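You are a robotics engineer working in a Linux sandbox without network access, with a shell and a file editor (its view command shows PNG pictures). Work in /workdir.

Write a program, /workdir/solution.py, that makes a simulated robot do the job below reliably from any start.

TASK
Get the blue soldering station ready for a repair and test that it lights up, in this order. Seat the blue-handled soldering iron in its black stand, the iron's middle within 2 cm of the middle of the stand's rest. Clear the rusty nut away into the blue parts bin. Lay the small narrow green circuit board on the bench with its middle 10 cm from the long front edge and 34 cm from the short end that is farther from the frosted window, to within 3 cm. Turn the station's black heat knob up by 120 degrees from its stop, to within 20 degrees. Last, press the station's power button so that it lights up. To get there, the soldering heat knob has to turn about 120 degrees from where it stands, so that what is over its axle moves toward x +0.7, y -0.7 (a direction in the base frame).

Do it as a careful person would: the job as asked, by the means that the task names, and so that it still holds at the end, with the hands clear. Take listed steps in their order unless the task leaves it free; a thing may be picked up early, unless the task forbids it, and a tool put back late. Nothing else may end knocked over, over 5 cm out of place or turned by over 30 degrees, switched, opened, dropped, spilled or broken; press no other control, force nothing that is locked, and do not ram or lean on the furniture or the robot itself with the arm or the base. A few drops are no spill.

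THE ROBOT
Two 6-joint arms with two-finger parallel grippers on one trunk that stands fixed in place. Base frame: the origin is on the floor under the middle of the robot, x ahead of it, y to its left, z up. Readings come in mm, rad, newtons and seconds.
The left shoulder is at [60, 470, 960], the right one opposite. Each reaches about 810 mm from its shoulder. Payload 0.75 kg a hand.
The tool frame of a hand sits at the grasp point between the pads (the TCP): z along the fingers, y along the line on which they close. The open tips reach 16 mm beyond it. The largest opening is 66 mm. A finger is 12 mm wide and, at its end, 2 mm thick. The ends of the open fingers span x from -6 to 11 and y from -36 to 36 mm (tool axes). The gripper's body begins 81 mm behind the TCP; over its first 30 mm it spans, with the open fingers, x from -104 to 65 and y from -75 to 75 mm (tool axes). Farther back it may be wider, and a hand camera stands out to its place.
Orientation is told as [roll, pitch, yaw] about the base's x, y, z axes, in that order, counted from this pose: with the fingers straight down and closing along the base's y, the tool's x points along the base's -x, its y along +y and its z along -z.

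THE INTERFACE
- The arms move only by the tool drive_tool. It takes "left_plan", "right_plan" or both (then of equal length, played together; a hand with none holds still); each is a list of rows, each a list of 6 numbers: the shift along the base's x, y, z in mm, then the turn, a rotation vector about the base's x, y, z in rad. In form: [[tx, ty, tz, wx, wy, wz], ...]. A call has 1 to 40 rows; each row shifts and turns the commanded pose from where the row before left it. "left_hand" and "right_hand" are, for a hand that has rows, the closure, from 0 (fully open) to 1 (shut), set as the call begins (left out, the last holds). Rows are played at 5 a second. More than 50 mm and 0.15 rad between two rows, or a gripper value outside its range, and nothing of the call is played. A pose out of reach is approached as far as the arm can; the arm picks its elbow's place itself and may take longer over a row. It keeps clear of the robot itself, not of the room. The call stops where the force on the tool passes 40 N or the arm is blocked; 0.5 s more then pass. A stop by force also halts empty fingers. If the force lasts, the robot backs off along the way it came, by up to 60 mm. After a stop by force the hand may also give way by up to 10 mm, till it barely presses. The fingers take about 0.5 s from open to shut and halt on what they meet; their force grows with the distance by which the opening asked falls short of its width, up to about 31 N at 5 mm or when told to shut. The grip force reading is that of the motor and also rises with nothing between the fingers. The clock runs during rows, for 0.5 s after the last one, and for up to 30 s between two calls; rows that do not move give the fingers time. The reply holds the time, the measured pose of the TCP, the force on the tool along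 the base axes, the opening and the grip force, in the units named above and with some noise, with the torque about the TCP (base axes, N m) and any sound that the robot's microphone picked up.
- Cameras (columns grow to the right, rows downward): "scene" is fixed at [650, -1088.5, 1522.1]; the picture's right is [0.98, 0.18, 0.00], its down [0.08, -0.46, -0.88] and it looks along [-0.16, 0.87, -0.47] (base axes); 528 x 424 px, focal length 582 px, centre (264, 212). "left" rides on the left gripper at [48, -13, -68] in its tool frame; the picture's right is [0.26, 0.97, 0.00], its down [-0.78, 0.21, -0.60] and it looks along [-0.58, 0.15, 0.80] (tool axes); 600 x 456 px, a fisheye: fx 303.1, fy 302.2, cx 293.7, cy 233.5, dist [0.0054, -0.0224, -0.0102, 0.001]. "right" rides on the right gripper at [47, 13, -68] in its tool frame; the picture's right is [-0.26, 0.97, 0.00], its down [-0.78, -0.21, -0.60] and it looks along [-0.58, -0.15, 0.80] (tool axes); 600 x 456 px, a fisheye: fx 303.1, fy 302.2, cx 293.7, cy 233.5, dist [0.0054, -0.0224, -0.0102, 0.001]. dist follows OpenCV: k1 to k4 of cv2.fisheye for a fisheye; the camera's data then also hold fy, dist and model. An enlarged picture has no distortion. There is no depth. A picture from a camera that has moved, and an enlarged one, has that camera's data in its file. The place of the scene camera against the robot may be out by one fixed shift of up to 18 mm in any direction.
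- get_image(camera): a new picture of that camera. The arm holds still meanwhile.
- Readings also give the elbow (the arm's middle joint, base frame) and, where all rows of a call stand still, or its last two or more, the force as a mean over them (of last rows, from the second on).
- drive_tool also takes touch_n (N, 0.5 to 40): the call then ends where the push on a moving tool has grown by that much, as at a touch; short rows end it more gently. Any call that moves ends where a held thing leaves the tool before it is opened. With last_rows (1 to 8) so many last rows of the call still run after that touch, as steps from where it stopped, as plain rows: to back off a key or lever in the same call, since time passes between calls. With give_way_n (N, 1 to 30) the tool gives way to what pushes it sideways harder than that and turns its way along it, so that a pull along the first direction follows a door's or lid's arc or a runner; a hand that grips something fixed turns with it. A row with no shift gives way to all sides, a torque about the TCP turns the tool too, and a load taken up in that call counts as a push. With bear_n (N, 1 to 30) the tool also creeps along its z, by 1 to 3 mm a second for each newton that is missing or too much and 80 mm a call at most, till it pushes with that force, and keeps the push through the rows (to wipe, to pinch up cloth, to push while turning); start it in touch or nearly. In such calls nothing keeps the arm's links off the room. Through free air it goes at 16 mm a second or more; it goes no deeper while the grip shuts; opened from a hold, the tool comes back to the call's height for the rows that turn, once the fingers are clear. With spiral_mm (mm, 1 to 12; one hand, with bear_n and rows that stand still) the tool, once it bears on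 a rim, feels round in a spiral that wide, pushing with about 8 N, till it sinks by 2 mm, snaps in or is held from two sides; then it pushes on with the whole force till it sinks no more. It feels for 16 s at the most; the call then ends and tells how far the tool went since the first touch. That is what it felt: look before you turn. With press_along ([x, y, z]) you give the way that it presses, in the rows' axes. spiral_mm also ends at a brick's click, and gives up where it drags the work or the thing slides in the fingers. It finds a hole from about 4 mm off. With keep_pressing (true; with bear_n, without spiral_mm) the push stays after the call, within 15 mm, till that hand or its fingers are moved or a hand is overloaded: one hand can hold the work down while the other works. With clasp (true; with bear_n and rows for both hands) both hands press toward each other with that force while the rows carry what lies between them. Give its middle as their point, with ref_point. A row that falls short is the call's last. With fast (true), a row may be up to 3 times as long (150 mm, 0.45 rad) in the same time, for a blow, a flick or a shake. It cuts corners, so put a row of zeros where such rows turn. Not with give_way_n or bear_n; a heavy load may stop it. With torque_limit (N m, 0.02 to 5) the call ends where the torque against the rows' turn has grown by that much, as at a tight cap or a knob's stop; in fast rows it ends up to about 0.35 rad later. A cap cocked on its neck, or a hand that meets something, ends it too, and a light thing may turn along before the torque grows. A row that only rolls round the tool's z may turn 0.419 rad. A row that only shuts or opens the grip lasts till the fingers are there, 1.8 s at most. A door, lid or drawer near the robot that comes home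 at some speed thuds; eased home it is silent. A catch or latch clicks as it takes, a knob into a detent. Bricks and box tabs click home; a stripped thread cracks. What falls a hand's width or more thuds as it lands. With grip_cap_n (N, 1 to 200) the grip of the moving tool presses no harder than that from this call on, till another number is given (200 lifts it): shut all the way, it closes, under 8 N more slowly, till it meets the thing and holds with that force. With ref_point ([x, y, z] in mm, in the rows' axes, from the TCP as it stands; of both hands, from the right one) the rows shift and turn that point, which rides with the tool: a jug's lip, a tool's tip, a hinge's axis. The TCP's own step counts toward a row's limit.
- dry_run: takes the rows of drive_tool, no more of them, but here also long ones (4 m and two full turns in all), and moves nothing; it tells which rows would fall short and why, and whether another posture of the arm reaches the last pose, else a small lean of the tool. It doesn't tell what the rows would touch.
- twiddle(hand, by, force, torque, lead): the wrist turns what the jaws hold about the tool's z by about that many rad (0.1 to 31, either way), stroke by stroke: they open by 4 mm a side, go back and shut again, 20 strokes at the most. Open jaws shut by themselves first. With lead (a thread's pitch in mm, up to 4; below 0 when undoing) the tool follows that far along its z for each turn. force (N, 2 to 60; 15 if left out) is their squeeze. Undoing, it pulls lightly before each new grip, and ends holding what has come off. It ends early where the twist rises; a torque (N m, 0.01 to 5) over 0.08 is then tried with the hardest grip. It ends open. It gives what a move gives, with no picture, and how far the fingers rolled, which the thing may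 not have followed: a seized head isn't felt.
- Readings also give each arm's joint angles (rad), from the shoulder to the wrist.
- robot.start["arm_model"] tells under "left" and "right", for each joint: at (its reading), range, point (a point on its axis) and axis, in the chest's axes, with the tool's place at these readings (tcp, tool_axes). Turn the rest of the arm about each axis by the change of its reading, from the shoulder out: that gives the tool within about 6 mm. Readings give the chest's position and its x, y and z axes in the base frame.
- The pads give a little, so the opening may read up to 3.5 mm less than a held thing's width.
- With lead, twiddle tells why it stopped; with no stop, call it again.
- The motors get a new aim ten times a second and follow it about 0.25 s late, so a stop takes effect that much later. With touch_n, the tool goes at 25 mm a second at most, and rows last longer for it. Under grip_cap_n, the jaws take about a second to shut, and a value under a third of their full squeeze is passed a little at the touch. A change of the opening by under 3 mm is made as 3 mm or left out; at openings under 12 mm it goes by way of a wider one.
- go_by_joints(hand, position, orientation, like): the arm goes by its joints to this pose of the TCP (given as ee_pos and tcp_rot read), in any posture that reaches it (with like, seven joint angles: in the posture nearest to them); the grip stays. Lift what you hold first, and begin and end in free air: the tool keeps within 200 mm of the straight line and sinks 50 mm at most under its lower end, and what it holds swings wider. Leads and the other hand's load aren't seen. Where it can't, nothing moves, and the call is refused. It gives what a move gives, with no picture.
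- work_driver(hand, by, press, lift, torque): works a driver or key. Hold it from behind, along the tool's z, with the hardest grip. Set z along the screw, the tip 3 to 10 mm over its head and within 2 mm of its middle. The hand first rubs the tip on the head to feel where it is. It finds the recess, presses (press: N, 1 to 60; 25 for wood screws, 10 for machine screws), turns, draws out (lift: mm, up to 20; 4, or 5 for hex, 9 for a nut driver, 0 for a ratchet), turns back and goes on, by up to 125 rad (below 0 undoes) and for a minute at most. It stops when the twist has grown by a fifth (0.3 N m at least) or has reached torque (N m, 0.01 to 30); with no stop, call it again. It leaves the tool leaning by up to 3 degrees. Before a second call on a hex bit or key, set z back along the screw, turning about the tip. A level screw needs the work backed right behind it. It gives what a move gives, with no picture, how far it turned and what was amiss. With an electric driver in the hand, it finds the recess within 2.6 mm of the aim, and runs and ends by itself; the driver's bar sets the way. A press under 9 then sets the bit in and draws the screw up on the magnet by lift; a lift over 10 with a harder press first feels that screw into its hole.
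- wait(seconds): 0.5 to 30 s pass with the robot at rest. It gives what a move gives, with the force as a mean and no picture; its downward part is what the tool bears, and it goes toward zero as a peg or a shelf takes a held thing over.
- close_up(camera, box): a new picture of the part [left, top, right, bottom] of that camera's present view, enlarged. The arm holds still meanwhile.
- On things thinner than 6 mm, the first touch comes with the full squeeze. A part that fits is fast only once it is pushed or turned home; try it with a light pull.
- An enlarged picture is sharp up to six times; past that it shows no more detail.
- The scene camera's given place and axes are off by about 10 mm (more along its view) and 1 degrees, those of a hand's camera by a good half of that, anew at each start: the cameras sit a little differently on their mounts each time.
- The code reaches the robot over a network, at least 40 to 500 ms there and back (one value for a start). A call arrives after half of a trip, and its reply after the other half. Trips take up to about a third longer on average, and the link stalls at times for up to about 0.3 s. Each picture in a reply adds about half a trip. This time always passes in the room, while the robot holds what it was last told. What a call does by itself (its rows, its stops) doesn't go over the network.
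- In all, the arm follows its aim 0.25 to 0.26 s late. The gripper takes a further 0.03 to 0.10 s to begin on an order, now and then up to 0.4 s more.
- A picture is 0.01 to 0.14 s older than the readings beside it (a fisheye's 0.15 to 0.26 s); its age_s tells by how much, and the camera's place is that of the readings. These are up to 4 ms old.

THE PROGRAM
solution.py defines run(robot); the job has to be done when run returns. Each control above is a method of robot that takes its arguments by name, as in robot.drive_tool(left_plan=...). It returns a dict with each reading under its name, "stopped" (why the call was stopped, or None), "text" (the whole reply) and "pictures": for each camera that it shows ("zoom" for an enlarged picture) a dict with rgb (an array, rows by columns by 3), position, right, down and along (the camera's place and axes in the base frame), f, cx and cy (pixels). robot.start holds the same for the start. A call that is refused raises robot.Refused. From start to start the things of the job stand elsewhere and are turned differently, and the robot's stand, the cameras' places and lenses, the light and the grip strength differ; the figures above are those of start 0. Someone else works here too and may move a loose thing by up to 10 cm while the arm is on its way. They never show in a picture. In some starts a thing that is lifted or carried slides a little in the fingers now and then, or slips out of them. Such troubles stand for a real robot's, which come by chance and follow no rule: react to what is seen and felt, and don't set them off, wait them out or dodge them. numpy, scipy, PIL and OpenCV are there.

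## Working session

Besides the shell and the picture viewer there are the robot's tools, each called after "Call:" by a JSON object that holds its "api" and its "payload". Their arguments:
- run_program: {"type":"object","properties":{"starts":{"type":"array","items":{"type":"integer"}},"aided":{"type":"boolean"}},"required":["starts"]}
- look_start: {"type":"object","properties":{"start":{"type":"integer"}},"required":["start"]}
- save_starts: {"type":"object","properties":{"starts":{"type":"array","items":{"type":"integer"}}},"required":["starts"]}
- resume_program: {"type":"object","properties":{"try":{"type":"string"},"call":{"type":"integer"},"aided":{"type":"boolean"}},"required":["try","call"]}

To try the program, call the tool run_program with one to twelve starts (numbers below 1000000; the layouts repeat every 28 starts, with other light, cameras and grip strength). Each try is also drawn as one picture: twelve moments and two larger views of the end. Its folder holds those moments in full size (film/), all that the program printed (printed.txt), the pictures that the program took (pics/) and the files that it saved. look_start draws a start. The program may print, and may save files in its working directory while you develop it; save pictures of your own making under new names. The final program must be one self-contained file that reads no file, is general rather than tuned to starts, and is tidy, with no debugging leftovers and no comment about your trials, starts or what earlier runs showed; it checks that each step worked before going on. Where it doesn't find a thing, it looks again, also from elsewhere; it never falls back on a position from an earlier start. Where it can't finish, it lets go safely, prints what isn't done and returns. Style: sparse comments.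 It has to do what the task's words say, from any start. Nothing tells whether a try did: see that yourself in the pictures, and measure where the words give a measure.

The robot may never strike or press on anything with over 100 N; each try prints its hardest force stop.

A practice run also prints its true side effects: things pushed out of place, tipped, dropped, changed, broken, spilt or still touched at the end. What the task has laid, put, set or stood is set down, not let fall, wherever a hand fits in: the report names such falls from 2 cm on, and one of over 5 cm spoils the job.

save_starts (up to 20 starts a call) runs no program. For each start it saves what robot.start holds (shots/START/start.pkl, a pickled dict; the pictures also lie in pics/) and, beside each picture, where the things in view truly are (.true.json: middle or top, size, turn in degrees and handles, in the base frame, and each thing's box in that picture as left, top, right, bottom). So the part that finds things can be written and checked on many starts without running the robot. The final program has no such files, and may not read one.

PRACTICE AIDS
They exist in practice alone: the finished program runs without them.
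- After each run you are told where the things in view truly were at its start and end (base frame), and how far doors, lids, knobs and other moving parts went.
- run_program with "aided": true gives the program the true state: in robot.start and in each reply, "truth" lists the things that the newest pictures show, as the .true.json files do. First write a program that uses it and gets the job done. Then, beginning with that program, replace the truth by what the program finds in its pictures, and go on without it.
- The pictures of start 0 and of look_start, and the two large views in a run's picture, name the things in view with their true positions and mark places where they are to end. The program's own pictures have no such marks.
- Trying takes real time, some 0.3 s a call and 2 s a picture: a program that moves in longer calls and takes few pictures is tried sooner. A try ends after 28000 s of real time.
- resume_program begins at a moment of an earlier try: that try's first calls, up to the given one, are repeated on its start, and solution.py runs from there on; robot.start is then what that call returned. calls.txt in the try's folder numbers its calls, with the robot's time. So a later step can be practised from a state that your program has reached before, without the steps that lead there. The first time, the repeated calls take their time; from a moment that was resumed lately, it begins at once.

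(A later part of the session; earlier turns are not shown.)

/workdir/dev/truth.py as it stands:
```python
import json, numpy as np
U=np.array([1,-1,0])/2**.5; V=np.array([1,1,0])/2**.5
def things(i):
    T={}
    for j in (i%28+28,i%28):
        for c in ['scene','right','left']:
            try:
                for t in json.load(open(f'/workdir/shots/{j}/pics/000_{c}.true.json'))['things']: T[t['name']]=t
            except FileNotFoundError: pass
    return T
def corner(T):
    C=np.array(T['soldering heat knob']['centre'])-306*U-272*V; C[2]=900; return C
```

```bash
cd /workdir; wc -l src/*.py; cat dev/build.sh; cat dev/plan.py
```

```text
  101 src/a_kin.py
  222 src/b_view.py
  363 src/c_things.py
  152 src/d_arm.py
  348 src/e_cell.py
  624 src/f_job.py
 1810 total
#!/bin/bash
# build.sh [final]: the practice build sends its chatter to trace.txt
cd /workdir
if [ "$1" = final ]; then cat src/*.py > solution.py; else
{ cat src/*.py; sed 's/\bprint(/_say(/g' dev/wrap.py; cat <<'PY'
def _say(*a):
    with open('trace.txt','a') as f: print(*a,file=f)
PY
} > solution.py; fi
python3 -c "exec(open('solution.py').read())"
import sys,glob,pickle,time; sys.path.insert(0,'/workdir/dev')
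import truth as TR
exec(''.join(open(f).read() for f in sorted(glob.glob('/workdir/src/*.py'))))
np.set_printoptions(precision=1,suppress=True,linewidth=200)
class Rb: start=pickle.load(open('/workdir/shots/0/start.pkl','rb'))
def job(i):
    T=TR.things(i); j=Job(Rb); j.corner=TR.corner(T); j.axes=rz(-np.pi/4)
    P=lambda n:np.array(T[n].get('centre') or T[n].get('top'),float); Y=lambda n,a=0:rz(np.radians(T[n]['yaw']+a))
    j.things[IRON]=Thing(IRON,P('soldering iron'),Y('soldering iron'))
    j.things[STAND]=Thing(STAND,P('iron stand'),Y('iron stand',90))
    j.things[NUT]=Thing(NUT,P('rusty nut'),Y('rusty nut',30))
    j.things[BOARD]=Thing(BOARD,P('green circuit board'),Y('green circuit board'))
    j.things[BIN]=Thing(BIN,P('salvage bin'),Y('salvage bin',90))
    R=rz(np.pi/4); j.things[STATION]=Thing(STATION,P('soldering heat knob')-R@[-8,-26,0],R)
    for a in (j.left,j.right): a.read=ik(a.side,np.array([350,-200 if a is j.right else 200,1100.]),hand_rot(0))
    return j
def B(j,p): return ((p-j.corner)@j.axes)[:2].round()
def seat_at(j,nose):
    s=j.things[STAND]; L=s.R@rz(0 if s.R[:,0]@nose>0 else np.pi)
    return Thing(IRON,s.p+L@[11,0,5],L@ry(DIP))
def c(w): return '  -' if w is None else '%3.0f'%w.cost
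def tilt(w): return '  ' if w is None else '%2.0f'%np.degrees(np.arccos(-w.R[2,2]))
def held(t,w): return Thing(t.shape,(t.p-w.p)@w.R,w.R.T@t.R)
```

```bash
cd /workdir; sed -n 1,420p src/f_job.py
```

```text
# ---------------------------------------------------------------- the job

# How the iron sits: its middle from the rest's, and its dip. The handle lies in the rear V, and the shaft in the
# front one or, where the lead weighs it down, the tail on the stand's foot.
LEVEL, LEANING = ((3, 0, 5), np.radians(6)), ((-6, 0, 14.5), np.radians(-19))
WIDTHS = {IRON: (13, 25), STAND: (0.3, 9), NUT: (8, 29), BOARD: (8, 23)}
BOARD_PLACE = (340, 100)
# Within this distance of the seated iron's tail, the lead is likely to come down on a thing.
EXPOSED = {NUT: 50, BOARD: 150}
KNOB, BUTTON = np.array([-16.4, -26, 0]), np.array([-4.8, 34, 0])
# The pointer's angle from straight up, clockwise, when the knob is at its stop.
STOP, HEAT = np.radians(-120), np.radians(120)


def lean(R):
    return (np.degrees(np.arccos(min(1, -R[2, 2]))) / 15) ** 2


def winds(arm, first, second):
    """Whether the wrist would take the long way round from one pose to the other, and so wind up the iron's lead."""
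    return abs(nearest(arm.side, *first)[5] - nearest(arm.side, *second)[5]) > 3.6


def grip_ways(point, R, gaps, reach, floor):
    """Ways to straddle a point: with the tips past it by a depth in reach, and by floor or more over the bench."""
    for extra, gap in gaps:
        drop = max(-(R[2] @ [x, y, 0]) for x in (-5, 5) for y in (-gap / 2 - 1, gap / 2 + 1))
        depth = min(reach[1], (point[2] - TOP - floor - drop) / -R[2, 2])
        if depth >= reach[0]:
            yield Way(extra + lean(R) + (reach[1] - depth) / 2, point - R @ [4.5, 0, 16 - depth], R, gap, -45 * R[:, 2])


class Job(Workplace):
    def __init__(self, robot):
        super().__init__(robot)
        self.nose, self.seat, self.seated, self.laid = None, LEVEL, None, False

    def poised(self, arm, way):
        """Whether the arm is near the start of the way, and can reach its end."""
        shift, angle = span(arm.pose, way.at(1))
        return shift < 14 and angle < 0.2 and all(arm.solve(*way.at(share)) is not None for share in (0, 0.5, 1))

    def pick(self, arm, shape, plan, dearest=np.inf):
        """Take a thing, looking at it afresh from just above, unless there is no way cheap enough."""
        if shape not in self.things:
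            self.hunt(arm, shape)
        for _ in range(8):
            planned = self.things[shape]
            way = plan(planned)
            if way is None or way.cost > dearest:
                return False
            if abs(arm.gap - way.gap) > 3:
                arm.set_gap(way.gap)
            self.approach(arm, way)
            if not self.find(shape, [self.look(arm)]):
                self.hunt(arm, shape)
                if np.linalg.norm(self.things[shape].p - planned.p) > 10:
                    continue
                self.approach(arm, way)
                self.look(arm)
            thing = self.things[shape]
            way.follow(planned, thing)
            if thing.shape is not planned.shape or not self.poised(arm, way):
                continue
            self.straight(arm, way.at(0.4), within=2.5)
            self.straight(arm, way.at(0), step=5, within=4, tries=2)
            arm.set_gap(0)
            p, R = arm.pose
            if WIDTHS[shape][0] < arm.gap < WIDTHS[shape][1]:
                arm.load = Thing(thing.shape, (thing.p - p) @ R + [0, (p - way.p) @ R[:, 1], 0], R.T @ thing.R)
                return True
            self.withdraw(arm, way.gap)
            self.hunt(arm, shape)
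        raise Trouble(f"the {NAMES[shape]} could not be gripped")

    def let_go(self, arm, gap):
        if arm.load is not None:
            self.things[arm.load.shape.kind], arm.load = arm.load.held_by(*arm.pose), None
        arm.set_gap(gap)

    def draw_back(self, arm):
        p, R = arm.pose
        self.straight(arm, (p - 45 * R[:, 2], R))

    def withdraw(self, arm, gap):
        self.let_go(arm, gap)
        self.draw_back(arm)

    def overhang(self, thing):
        """The drawback of coming near the bench's edges."""
        inside = ((thing.world([thing.shape.middle, *thing.shape.corners]) - self.corner) @ self.axes)[:, :2]
        return 20 * max(0, 12 + thing.shape.footprint[2] - inside[0].min()) + max(0, -inside.min()) / 8

    def slide(self, arm, drawback, lengths, yaws=(0,)):
        """Slide the gripped thing over the bench to the place with the least drawback, and let go of it."""
        (p, R), ways = arm.pose, []
        start = arm.load.held_by(p, R)
        for angle, length, yaw in itertools.product(degrees(0, 340, 20), lengths, yaws):
            moved = Thing(start.shape, start.p + rz(angle) @ [length, 0, 0], rz(yaw) @ start.R)
            end = moved.p + rz(yaw) @ (p - start.p)
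            cost = drawback(moved) + self.overhang(moved) + length / 10 + 10 * abs(yaw)
            ways.append(Way(cost, end, rz(yaw) @ R, 30, 0.7 * (p - end), (0, 0, -0.7 * yaw)))
        if way := self.best_way(arm, ways):
            self.straight(arm, way.at(0), step=6, within=4, tries=2)
        self.withdraw(arm, arm.gap + 18)

    def lower(self, arm, way):
        """Go down the way till the load rests."""
        self.straight(arm, way.at(0.45), within=2.5)
        self.straight(arm, way.at(-0.035), step=4, within=3, tries=2)

    def set_down(self, arm, drawback=lambda thing: 0):
        """Put the load, if it is still there, on the free spot nearby that has the least drawback."""
        if self.lost(arm):
            return self.let_go(arm, OPEN)
        (p, R), shape, ways = arm.pose, arm.load.shape, []
        start = arm.load.held_by(p, R)
        for along, deep, yaw in itertools.product(range(35, 420, 25), range(35, 260, 25), (0, -0.5, 0.5)):
            moved = Thing(shape, self.spot(along, deep, shape.height), rz(yaw) @ start.R)
            cost = drawback(moved) + self.overhang(moved) + np.linalg.norm(moved.p - start.p) / 25 + 4 * abs(yaw)
            ways.append(Way(cost, moved.p + rz(yaw) @ (p - start.p), rz(yaw) @ R, 36, 30 * UP))
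        ways = [way for way in ways if not winds(arm, (p, R), way.at(0))]
        way = self.best_way(arm, ways) or Way(0, p + (TOP + shape.height - start.p[2]) * UP, R, 36, 30 * UP)
        self.approach(arm, way)
        if not self.lost(arm):
            self.locate(arm, arm.view(arm.snap()))
            self.lower(arm, way)
        self.withdraw(arm, way.gap)

    def stays(self, shape, view):
        """Whether a thing shows just where it is known to be."""
        thing = fit(self.things[shape], [view])
        return thing.quality > 0.85 and thing.seen > 0.1 and np.linalg.norm(thing.p - self.things[shape].p) < 13

    def carry(self, arm, target, plan):
        """Bring the load over its place, or else be rid of it. Where the hand hides the target, it looks from beside it."""
        with contextlib.suppress(Trouble):
            for _ in range(8):
                load, way = arm.load, plan(arm.load)
                if way is None:
                    break
                self.approach(arm, way)
                if self.lost(arm):
                    break
                view = self.look(arm)
                way.allow_for(load, arm.load)
                if target is STAND or target and not self.stays(target, view):
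                    planned = self.things[target]
                    self.hunt(arm, target)
                    target = target if np.linalg.norm(self.things[target].p - planned.p) > 30 else None
                elif self.poised(arm, way):
                    return way
        self.set_down(arm)
        return None

    def lying(self, stand):
        """The stand's axes, turned to the way that the iron is to point."""
        return stand.R @ rz(np.pi * (stand.R[:, 0] @ self.nose < 0))

    def cramp(self, stand):
        """By how much a seated iron and the start of its lead lack room beside the bin and before the station."""
        X = stand.p + np.outer(np.linspace(-105, 115, 23), self.lying(stand)[:, 0])
        room = [distance_to(self.things[STATION], X, [((-20, -65, -26), (150, 65, 69))])]
        room += [distance_to(self.things[BIN], X, [BIN.bounds])] if BIN in self.things else []
        return max(0, 45 - np.min(room))

    def strayed(self, stand):
        return max(np.linalg.norm(stand.world(X) - self.home.world(X)) for X in (0 * UP, STAND.middle))

    def stand_way(self, stand):
        ways = []
        for plate, flip, pitch, roll in itertools.product((-29, 26), (-1, 1), degrees(-40, 40, 8), degrees(-30, 30, 6)):
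            R = stand.R @ ry(roll) @ rz(flip * np.pi / 2) @ ry(pitch) @ DOWN
            for way in grip_ways(stand.world([plate, 0, -5]), R, ((0, 26),), (6, 10), 11):
                way.cost += 12 * abs(roll) + (plate < 0)
                ways.append(way)
        return self.best_way(self.right, ways, skip=(STAND,))

    def seat_way(self, load):
        """How to lower an iron that lies so in the hand onto the rest; if it comes in askew, it swings between the pads."""
        arm, stand, ways = self.right, self.things[STAND], []
        lying, (middle, dip), in_hand = self.lying(stand), self.seat, load is arm.load
        for roll, miss in itertools.product(degrees(-60, 60, 10), degrees(-24, 24, 8) if in_hand else [0]):
            R = lying @ ry(dip + miss) @ rx(roll) @ load.R.T
            way = Way(lean(R) + 200 * miss**2, stand.p + lying @ middle - R @ load.p, R, 36, 45 * UP)
            if -R[2, 2] > 0.7 and not (in_hand and winds(arm, arm.pose, way.at(0))):
                ways.append(way)
        held, arm.load = arm.load, load
        way = self.best_way(arm, ways, rests_on=(STAND,))
        arm.load = held
        return way

    def iron_way(self, iron):
        ways, seats = [], [np.inf]
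        for flip, pitch, along in itertools.product((0, np.pi), degrees(-36, 36, 12), (-10, -3, -17)):
            rel = ry(pitch) @ rz(flip) @ DOWN
            seat = self.seat_way(Thing(IRON, [4.5, 0, 7] - along * rel[0], rel.T))
            for roll in degrees(-40, 40, 5) if seat else ():
                for way in grip_ways(iron.world([along, 0, 0]), iron.R @ rx(roll) @ rel, ((0, 50), (1, 42), (2.5, 35)), (4, 10), -1):
                    way.cost += seat.cost + abs(along + 10) / 10 + 60 * winds(self.right, way.at(0), seat.at(0))
                    ways.append(way)
            seats += [seat.cost] if seat else []
        for way in ways:
            way.cost -= min(seats)
        return self.best_way(self.right, ways, skip=(IRON,))

    def drag_way(self, iron):
        """Any grip of the handle, even a shallow one with a finger on the bench."""
        ways = []
        for flip, pitch, roll, along in itertools.product((0, np.pi), degrees(-36, 36, 12), degrees(-48, 48, 4), (-10, -35, -60, -80)):
            R = iron.R @ rx(roll) @ ry(pitch) @ rz(flip) @ DOWN
            for way in grip_ways(iron.world([along, 0, 0]), R, ((0, 36), (2, 30)), (4, 10), -5):
                way.cost += 10 * abs(roll) + abs(along + 35) / 15
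                ways.append(way)
        return self.best_way(self.right, ways, skip=(IRON,))

    def awkward(self, arm, thing):
        """The drawback of a place that is far from the arm's shoulder, near other things or near the board's place."""
        room = [distance_to(other, thing.p) for shape, other in self.things.items() if shape is not thing.shape.kind]
        room.append(np.linalg.norm(thing.p - self.spot(*BOARD_PLACE)) - 40)
        return max(0, np.hypot(*(thing.p - SHOULDER[arm.side])[:2]) - 610) / 2.5 + max(0, 60 - min(room)) / 2

    def from_tail(self, thing, reach=150):
        """How far a thing lies from under the seated iron's tail and the start of its lead."""
        stand = self.things[STAND]
        X = stand.p + np.outer(np.linspace(-reach, -40, 12), self.lying(stand)[:, 0])
        return distance_to(thing, X * [1, 1, 0] + thing.p[2] * UP).min()

    def snared(self, arm):
        """Whether lifting the gripped thing would take the lead along."""
        thing = arm.load.held_by(*arm.pose)
        caught = arm.gap > 24 and self.near_lead(thing) < 10 if thing.shape.kind is NUT else self.near_lead(thing) < -1.5
        return caught or self.snare(*arm.pose, arm.gap + 10) > 0.5

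    def stow(self, arm):
        """Put the gripped nut or board where its taker gets at it freely; from under the lead it is drawn out along the bench."""
        taker = self.left if arm.load.shape.kind is NUT else self.right

        def drawback(thing):
            cost = self.awkward(taker, thing) + max(0, 30 - self.near_lead(thing)) + max(0, 60 - self.from_tail(thing))
            if self.seated is None:
                cost += max(0, EXPOSED[thing.shape.kind] + 20 - self.from_tail(thing)) / 4
            if self.seated is None and taker is self.right:
                # The slack of the lead will go toward the bench's near end.
                cost += max(0, 260 - (thing.p - self.corner) @ self.axes[:, 0]) / 8
            return cost

        def strain_on_lead(thing):
            end, port = p + thing.p - start.p, self.things[STATION].p
            return self.shove(p, end) + caught * max(0, np.linalg.norm(end - port) - np.linalg.norm(p - port))

        if self.snared(arm):
            (p, R), start = arm.pose, arm.load.held_by(*arm.pose)
            caught = self.snare(p, R, arm.gap + 10)
            self.slide(arm, lambda thing: (drawback(thing) + strain_on_lead(thing)) / 2, (30, 45) if caught > 0.5 else (30, 45, 65))
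        else:
            self.draw_back(arm)
            self.set_down(arm, drawback)
        self.review()

    def nut_taker(self, favour):
        """The arm that gets at the nut best, with that much favour for the left one, and its plan."""
        left, right = (getattr(self.nut_way(arm, self.things[NUT]), "cost", np.inf) for arm in (self.left, self.right))
        arm = self.left if left - favour < right else self.right
        return arm, functools.partial(self.nut_way, arm)

    def move_aside(self, shape, dearest=np.inf):
        arm, plan = self.nut_taker(0) if shape is NUT else (self.right, self.board_way)
        if self.pick(arm, shape, plan, dearest):
            self.stow(arm)

    def look_round(self, arm, point, swings):
        self.views = []
        for swing in swings:
            facing = self.heading((90 if arm is self.right else 0) + swing)
            self.travel(arm, self.vantage(arm, point + rz(facing) @ [0, -2 * swing, 0], facing))
            self.look(arm)
        return self.views

    def iron_offset(self):
        """How far the iron's middle is from that of the rest."""
        self.scan()
        self.make_sure(STAND, IRON)
        return np.linalg.norm(self.things[IRON].p - self.things[STAND].p)

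    def board_offset(self):
        self.make_sure(BOARD)
        return np.linalg.norm((self.things[BOARD].p - self.spot(*BOARD_PLACE))[:2])

    def review(self):
        """Look over the bench, and put the iron and the board back if they have left their places."""
        limit = np.inf if self.seated is None else max(19.3, self.seated + 3)
        if self.iron_offset() > limit and self.iron_offset() > limit:
            self.seat_iron()
        if self.laid and self.board_offset() > 27:
            self.lay_board()

    def make_room(self):
        arm = self.right
        self.scan(keep=True)
        self.make_sure(*self.loose)
        # Pointing away from the station and the way it lies, the iron bends its lead least.
        self.nose = self.axes @ [1, -0.8, 0]
        self.nose = self.lying(self.things[STAND])[:, 0]
        self.home = self.things[STAND]
        if np.linalg.norm(self.home.p - 120 * self.nose - self.things[STATION].world([-10, 0, 0])) < 65:
            # Its lead would hang over the controls.
            self.nose = -self.nose
        if self.cramp(self.home) > 27 and self.pick(arm, STAND, self.stand_way):
            self.slide(arm, lambda stand: self.cramp(stand) + 10 * max(0, self.strayed(stand) - 34), (16, 25, 33), degrees(-18, 18, 6))
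            self.review()
        for shape in (BOARD, NUT):
            thing = self.things[shape]
            hemmed_in = max(0, 60 - distance_to(self.things[BIN], thing.p))
            if self.from_tail(thing, 115) < 12:
                self.move_aside(shape)
            elif self.from_tail(thing) < EXPOSED[shape] + hemmed_in and (shape is NUT or self.near_lead(thing) > 5):
                self.move_aside(shape, 22)

    def seat_iron(self):
        arm, tipped = self.right, 0
        for attempt in range(11):
            self.seat = LEANING if tipped in (2, 4, 6) else LEVEL
            may_drag = attempt < 2 and np.linalg.norm(self.things[IRON].p - self.things[STAND].p) > 100
            if not self.pick(arm, IRON, self.iron_way, 40 if may_drag else np.inf):
                if not self.pick(arm, IRON, self.drag_way):
                    break
                self.slide(arm, lambda iron: self.awkward(arm, iron), (40, 70, 100))
                self.iron_offset()
                continue
            snared, self.lead = self.snare(*arm.pose, arm.gap + 10) > 0.5, None
            if tipped % 2 and not snared:
                self.free_lead()
            if way := self.carry(arm, STAND, self.seat_way):
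                self.lower(arm, way)
                if self.seat is LEVEL:
                    # With its flange against the front V, the iron's weight is well ahead of the rear one.
                    push = (11 if self.strayed(self.things[STAND]) < 38 else 6) * self.lying(self.things[STAND])[:, 0]
                    self.straight(arm, (way.at(-0.035)[0] + push, way.R), step=2)
                self.withdraw(arm, way.gap)
            offset = self.iron_offset()
            if offset < (17 if self.things[IRON].p[2] - self.things[STAND].p[2] < 11 or tipped > 1 else 15) + 0.4 * tipped:
                self.seated = offset
                return
            tipped += offset < 40
        raise Trouble("the iron does not stay in its stand")

    def free_lead(self):
        """Hold the iron high, so that its lead comes off whatever it has caught on."""
        with contextlib.suppress(Trouble):
            self.travel(self.right, self.vantage(self.right, self.spot(220, 110), bearing(-self.right.pose[1][:, 0]), 220))

    def uncover_board(self):
        """This may stir the lead and with it the iron, so it comes before the nut goes into the bin."""
        for _ in range(3):
            if self.near_lead(self.things[BOARD]) < 0:
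                self.move_aside(BOARD)

    def nut_way(self, arm, nut):
        ways, flats = [], np.arange(nut.shape.sides) * 2 * np.pi / nut.shape.sides
        for flat, skew, pitch, roll in itertools.product(flats, degrees(-15, 15, 15), degrees(-40, 40, 8), degrees(-16, 16, 8)):
            R = nut.R @ rz(flat + skew) @ rx(roll) @ ry(pitch) @ DOWN
            for way in grip_ways(nut.p, R, ((0, 46), (1, 39), (2.5, 33)), (2, 8), -2):
                way.cost += abs(skew) * 6 + abs(roll) * 8
                ways.append(way)
        return self.best_way(arm, ways, skip=(NUT,))

    def bin_way(self, load):
        """The hand just fits into the bin with its rail along it, if it leans outward and swings in on the way down."""
        arm, bin_, ways = self.left, self.things[BIN], []
        across = bin_.R[:, 1] * np.sign(bin_.R[:, 1] @ (bin_.p - SHOULDER[arm.side]))
        along = np.cross(UP, across)
        lowest = np.concatenate([load.world(load.shape.corners), box((0, 9.5), (-17, 17), (16, 16))])
        for tilt, roll, (drop, dear) in itertools.product(degrees(0, 42, 6), degrees(-10, 10, 10), ((0, 0), (11, 4), (20, 45))):
            R = rz(bearing(across)) @ rx(roll) @ hand_rot(0, tilt)
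            high = TOP + 4 + drop - (lowest @ R[2]).min()
            for out, aside, (swing, drift) in itertools.product(np.arange(-4, 51, 9), (-20, 0, 20), ((0, 0), (0.12, 0), (0.24, 0), (0.24, 15))):
                p = bin_.p + out * across + aside * along - R @ load.p
                cost = lean(R) / 2 + abs(aside) / 40 + swing + dear
                ways.append(Way(cost, np.array([*p[:2], high]), R, 32, (150 - drop) * UP + drift * across, -swing * along))
        return self.best_way(arm, ways, floor=BIN)

    def shows_nut(self, view):
        """Whether a small dark lump that is not blue lies on the bin's floor."""
        X = self.things[BIN].world(np.dstack(np.meshgrid(np.arange(-112, 113), np.arange(-72, 73), [-53])))
        seen, blueness = view.sample(view.seen, X), view.sample(view.blue - view.red, X)
        if seen.sum() < 1500 or np.median(blueness[seen]) < 0.5:
            return False
        lumps = morph(seen & (blueness < 0.55 * np.median(blueness[seen])), cv2.MORPH_OPEN, 9)
        _, label, sizes, _ = cv2.connectedComponentsWithStats(lumps.astype(np.uint8))
        return any(area > 120 and max(width, height) < 60 and np.median(view.sample(view.light, X[label == k])) < -0.7
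                   for k, (_, _, width, height, area) in enumerate(sizes))

    def drop_nut(self, arm):
        """Release the held nut on the bin's floor; whether it is then seen there."""
        way, binned = self.carry(arm, BIN, self.bin_way), False
        if way:
            for share in (0.75, 0.45, 0.15):
                self.straight(arm, way.at(share), step=10, within=3)
            self.straight(arm, way.at(0), step=5, within=3, tries=2)
            self.let_go(arm, way.gap)
            for share in (0.15, 0.45, 0.75, 1):
                self.straight(arm, way.at(share), step=10, within=4)
                binned = binned or self.shows_nut(arm.view(arm.snap()))
        for swing in (60, -60):
            if not binned:
                arm.set_gap(OPEN)
                self.travel(arm, self.vantage(arm, self.things[BIN].p + 30 * self.axes[:, 0], self.heading(swing), 210))
                binned = self.shows_nut(self.look(arm))
        return binned

    def bin_nut(self):
        for attempt in range(8):
            arm, plan = self.nut_taker(22 + 5 * attempt)
            if not self.pick(arm, NUT, plan):
                continue
            if arm is self.right or attempt < 4 and self.snared(arm):
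                self.stow(arm)
```

```bash
cd /workdir; sed -n 420,630p src/f_job.py
```

```text
                self.stow(arm)
                continue
            self.draw_back(arm)
            seen = self.drop_nut(arm)
            if not seen:
                self.review()
            if seen or distance_to(self.things[BIN], self.things[NUT].p, [BIN.bounds]) < 0:
                self.loose.remove(NUT)
                del self.things[NUT]
                return
        raise Trouble("the nut does not get into the bin")

    def board_way(self, board):
        arm, ways = self.right, []
        for flip, pitch in itertools.product((0, np.pi), degrees(-42, 42, 7)):
            rel = rz(flip) @ ry(pitch) @ DOWN
            lays = [arm.solve(self.spot(*BOARD_PLACE, 10), rz(yaw) @ rel) for yaw in degrees(0, 330, 30)]
            lay = min([strain(q) for q in lays if q is not None], default=60)
            for along, roll in itertools.product((0, -12, 12, -24, 24), degrees(-12, 12, 6)):
                for way in grip_ways(board.world([along, 0, 2.5]), board.R @ rx(roll) @ rel, ((0, 44), (1, 37), (2.5, 31)), (3, 8), -2):
                    way.cost += lay + abs(along) / 10 + abs(roll) * 20
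                    ways.append(way)
        return self.best_way(arm, ways, skip=(BOARD,))

    def lay_way(self, load):
        arm, ways = self.right, []
        for yaw, du, dv in itertools.product(degrees(0, 345, 15), (0, -12, 12), (0, -12, 12)):
            R = rz(yaw) @ load.R.T
            p = self.spot(BOARD_PLACE[0] + du, BOARD_PLACE[1] + dv, BOARD.height)
            cost = np.hypot(du, dv) / 2 + np.linalg.norm(rotvec(R @ arm.pose[1].T)) + max(0, 20 - self.near_lead(Thing(BOARD, p, rz(yaw))))
            ways.append(Way(cost, p - R @ load.p, R, 34, 30 * UP))
        return self.best_way(arm, ways)

    def lay_board(self):
        arm, self.laid = self.right, False
        for attempt in range(7):
            if not self.pick(arm, BOARD, self.board_way):
                break
            if attempt < 3 and self.snared(arm):
                self.stow(arm)
                continue
            self.draw_back(arm)
            if way := self.carry(arm, None, self.lay_way):
                self.lower(arm, way)
                self.withdraw(arm, way.gap)
            self.review()
            if self.board_offset() < 21:
                self.laid = True
                return
        raise Trouble("the circuit board does not get to its place")

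    def panel_pose(self, point, rise, side, roll=0.0):
        """The hand with the middle of its tips at a point of the station, coming from above by rise."""
        station = self.things[STATION]
        R = station.R @ rx(roll) @ rz(side) @ hand_rot(0, np.pi / 2 - rise)
        return station.world(point) - R @ [4.5, 0, 16], R

    def knob_pose(self, rise, roll):
        return self.panel_pose([-3.5 - 5 * np.sin(rise), KNOB[1], 0] + rx(roll) @ [0, 0, -1.5], rise, 0, roll)

    def stroke_way(self, wanted):
        """The rise and the first and last roll of the longest free stroke, up to the wanted turn."""
        arm, best, rolls = self.right, None, degrees(-60, 60, 2.5)
        for rise in degrees(21, 60, 3):
            poses = [self.knob_pose(rise, roll) for roll in rolls]
            path = [arm.solve(*pose) for pose in poses]
            cost = np.full(len(rolls), np.inf)
            for k, q in enumerate(path):
                if q is not None and arm.solve(poses[k][0] - 45 * poses[k][1][:, 2], poses[k][1]) is not None:
                    cost[k] = strain(q) + self.crowding(arm, [q], 34, skip=(STATION,))
            for a, b in itertools.combinations(range(len(rolls)), 2):
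                swept = min(rolls[b] - rolls[a], abs(wanted))
                total = cost[a:b + 1].max() + 3 * abs(wanted) / swept
                if total < (best[0] if best else 60):
                    best = total, rise, *(rolls[a], rolls[a] + swept)[::int(np.sign(wanted))]
        if best is None:
            raise Trouble("the knob cannot be reached")
        way = Way(best[0], *self.knob_pose(*best[1:3]), 34, None)
        way.back, way.stroke = -45 * way.R[:, 2], best[1:]
        return way

    def face_panel(self, arm, way):
        """Go to the start of the way and measure the panel from there. Returns the view, or None if the panel does not fit it."""
        self.approach(arm, way)
        view, station = self.look(arm), self.things[STATION]
        moves = [[*axis, 0, 0, 0] for axis in station.R.T] + [[0, 0, 0, 0, 0, 0.01]]
        panel = fit(Thing(PANEL, station.p, station.R), [view], moves, 4.0)
        if panel.quality > 0.5 and abs(panel.p[2] - TOP - PANEL.height) < 6:
            self.things[STATION] = Thing(STATION, panel.p, panel.R)
            return view
        self.find(STATION, self.look_round(arm, station.world([-70, 0, 0]), (-20, 10)))
        return None

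    def pointer(self, view):
        """The angle of the knob's white line from straight up, clockwise; None if it does not show."""
        angles, radii = degrees(-180, 179, 1), np.arange(3, 9, 0.75)
        rays = np.stack([0 * angles, -np.sin(angles), np.cos(angles)], -1)
        px = view.pixel(self.things[STATION].world(KNOB + radii[:, None, None] * rays)).astype(np.float32)
        line = cv2.remap(view.light, px, None, cv2.INTER_LINEAR).mean(0)
        line = np.convolve(np.tile(line - np.median(line), 3), np.ones(21) / 21, "same")[len(angles):-len(angles)]
        return angles[line.argmax()] if line.max() > 0.4 else None

    def glimpse_way(self, rise, side):
        p, R = self.panel_pose(KNOB, rise, side)
        return self.best_way(self.right, [Way(back / 20, p - back * R[:, 2], R, 34, -5 * R[:, 2]) for back in (30, 50, 70)])

    def read_knob(self, arm, way):
        """The pointer's angle, seen from the start of the way or, where the lead hangs before it, from elsewhere."""
        others = itertools.starmap(self.glimpse_way, ((0.5, 0), (1.1, 0), (0.7, 0.35), (0.7, -0.35)))
        for way in itertools.chain([way], (other for other in others if other and other.cost < 25)):
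            view = self.face_panel(arm, way)
            if view and (angle := self.pointer(view)) is not None:
                return angle
        return None

    def turn_knob(self):
        arm, wanted = self.right, HEAT
        arm.set_gap(34)
        for _ in range(14):
            angle = self.read_knob(arm, self.stroke_way(wanted))
            wanted = wanted if angle is None else STOP + HEAT - angle
            if abs(wanted) < np.radians(8):
                return
            way = self.stroke_way(wanted)
            if not self.poised(arm, way):
                if not self.face_panel(arm, way):
                    continue
                way = self.stroke_way(wanted)
            rise, first, last = way.stroke
            self.straight(arm, way.at(0.5), within=2.5)
            self.straight(arm, way.at(0), step=5, within=2.5, tries=2)
            arm.set_gap(0)
            if 14 < arm.gap < 25:
                rolls = np.linspace(first, last, 2 + int(abs(last - first) / 0.05))[1:]
                arm.follow([nearest(arm.side, *self.knob_pose(rise, roll)) for roll in rolls])
                wanted -= 0.8 * (last - first)
            self.withdraw(arm, 34)
        raise Trouble("the heat knob does not get to its mark")

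    def press_way(self):
        arm, ways = self.right, []
        for rise, side, roll in itertools.product(degrees(24, 48, 3), degrees(-20, 20, 10), degrees(-30, 30, 15)):
            p, R = self.panel_pose(BUTTON + [-5 * np.sin(rise), 0, 0] + rx(roll) @ [0, 0, -4], rise, side, roll)
            pushed = arm.solve(p + 10 * self.things[STATION].R[:, 0], R)
            if pushed is not None:
                ways.append(Way(4 * rise + 6 * abs(side) + abs(roll) + 2 * strain(pushed), p, R, 0, -45 * R[:, 2]))
        way = self.best_way(arm, ways, skip=(STATION,))
        if way is None:
            raise Trouble("the power button cannot be reached")
        return way

    def lit(self, view):
        """Whether red digits glow in the display."""
        X = self.things[STATION].world(box([0], *(np.linspace(low + 3, high - 3, 40) for low, high in DISPLAY)))
        glowing = view.sample((view.red > 0.1) & (view.light > -1) & view.seen, X)
        return glowing.sum() > 0.1 * view.sample(view.seen, X).sum() + 10

    def switch_on(self):
        arm = self.right
        for _ in range(8):
            arm.set_gap(50)
            view = self.face_panel(arm, self.press_way())
            if view is None:
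                continue
            if self.lit(view):
                return
            way, inward = self.press_way(), self.things[STATION].R[:, 0]
            arm.set_gap(0)
            self.straight(arm, (way.p - 10 * inward, way.R), within=2)
            clicks = arm.clicks
            # The station slides easily, so the push creeps on only till the button clicks.
            for push in np.arange(-5, 6, 1.5):
                self.straight(arm, (way.p + push * inward, way.R), step=2, within=3.5 if push < -2 else np.inf, tries=2)
                if arm.clicks > clicks:
                    break
            self.straight(arm, (way.p - 15 * inward, way.R))
        raise Trouble("the station does not light up")

    def clear_off(self):
        """Set down whatever the hand still holds, and take the hand away."""
        if self.working.load is not None:
            with contextlib.suppress(Trouble):
                self.set_down(self.working)
        if self.corner is not None:
            self.park(self.working)


def run(robot):
    job = Job(robot)
    steps = [("iron in its stand", [job.survey, job.wake_left, job.make_room, job.seat_iron, job.uncover_board]),
             ("nut in the bin", [job.bin_nut, job.review]),
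             ("circuit board in its place", [job.lay_board]),
             ("heat knob turned up", [job.turn_knob, job.review]),
             ("station switched on", [job.switch_on, job.review])]
    try:
        while steps:
            for action in steps[0][1]:
                action()
            steps.pop(0)
    except Exception as trouble:
        print(f"Stopped: {trouble}. Not done: {', '.join(name for name, _ in steps)}.")
    try:
        job.clear_off()
    except Exception as trouble:
        print(f"The hand is not clear: {trouble}.")
```

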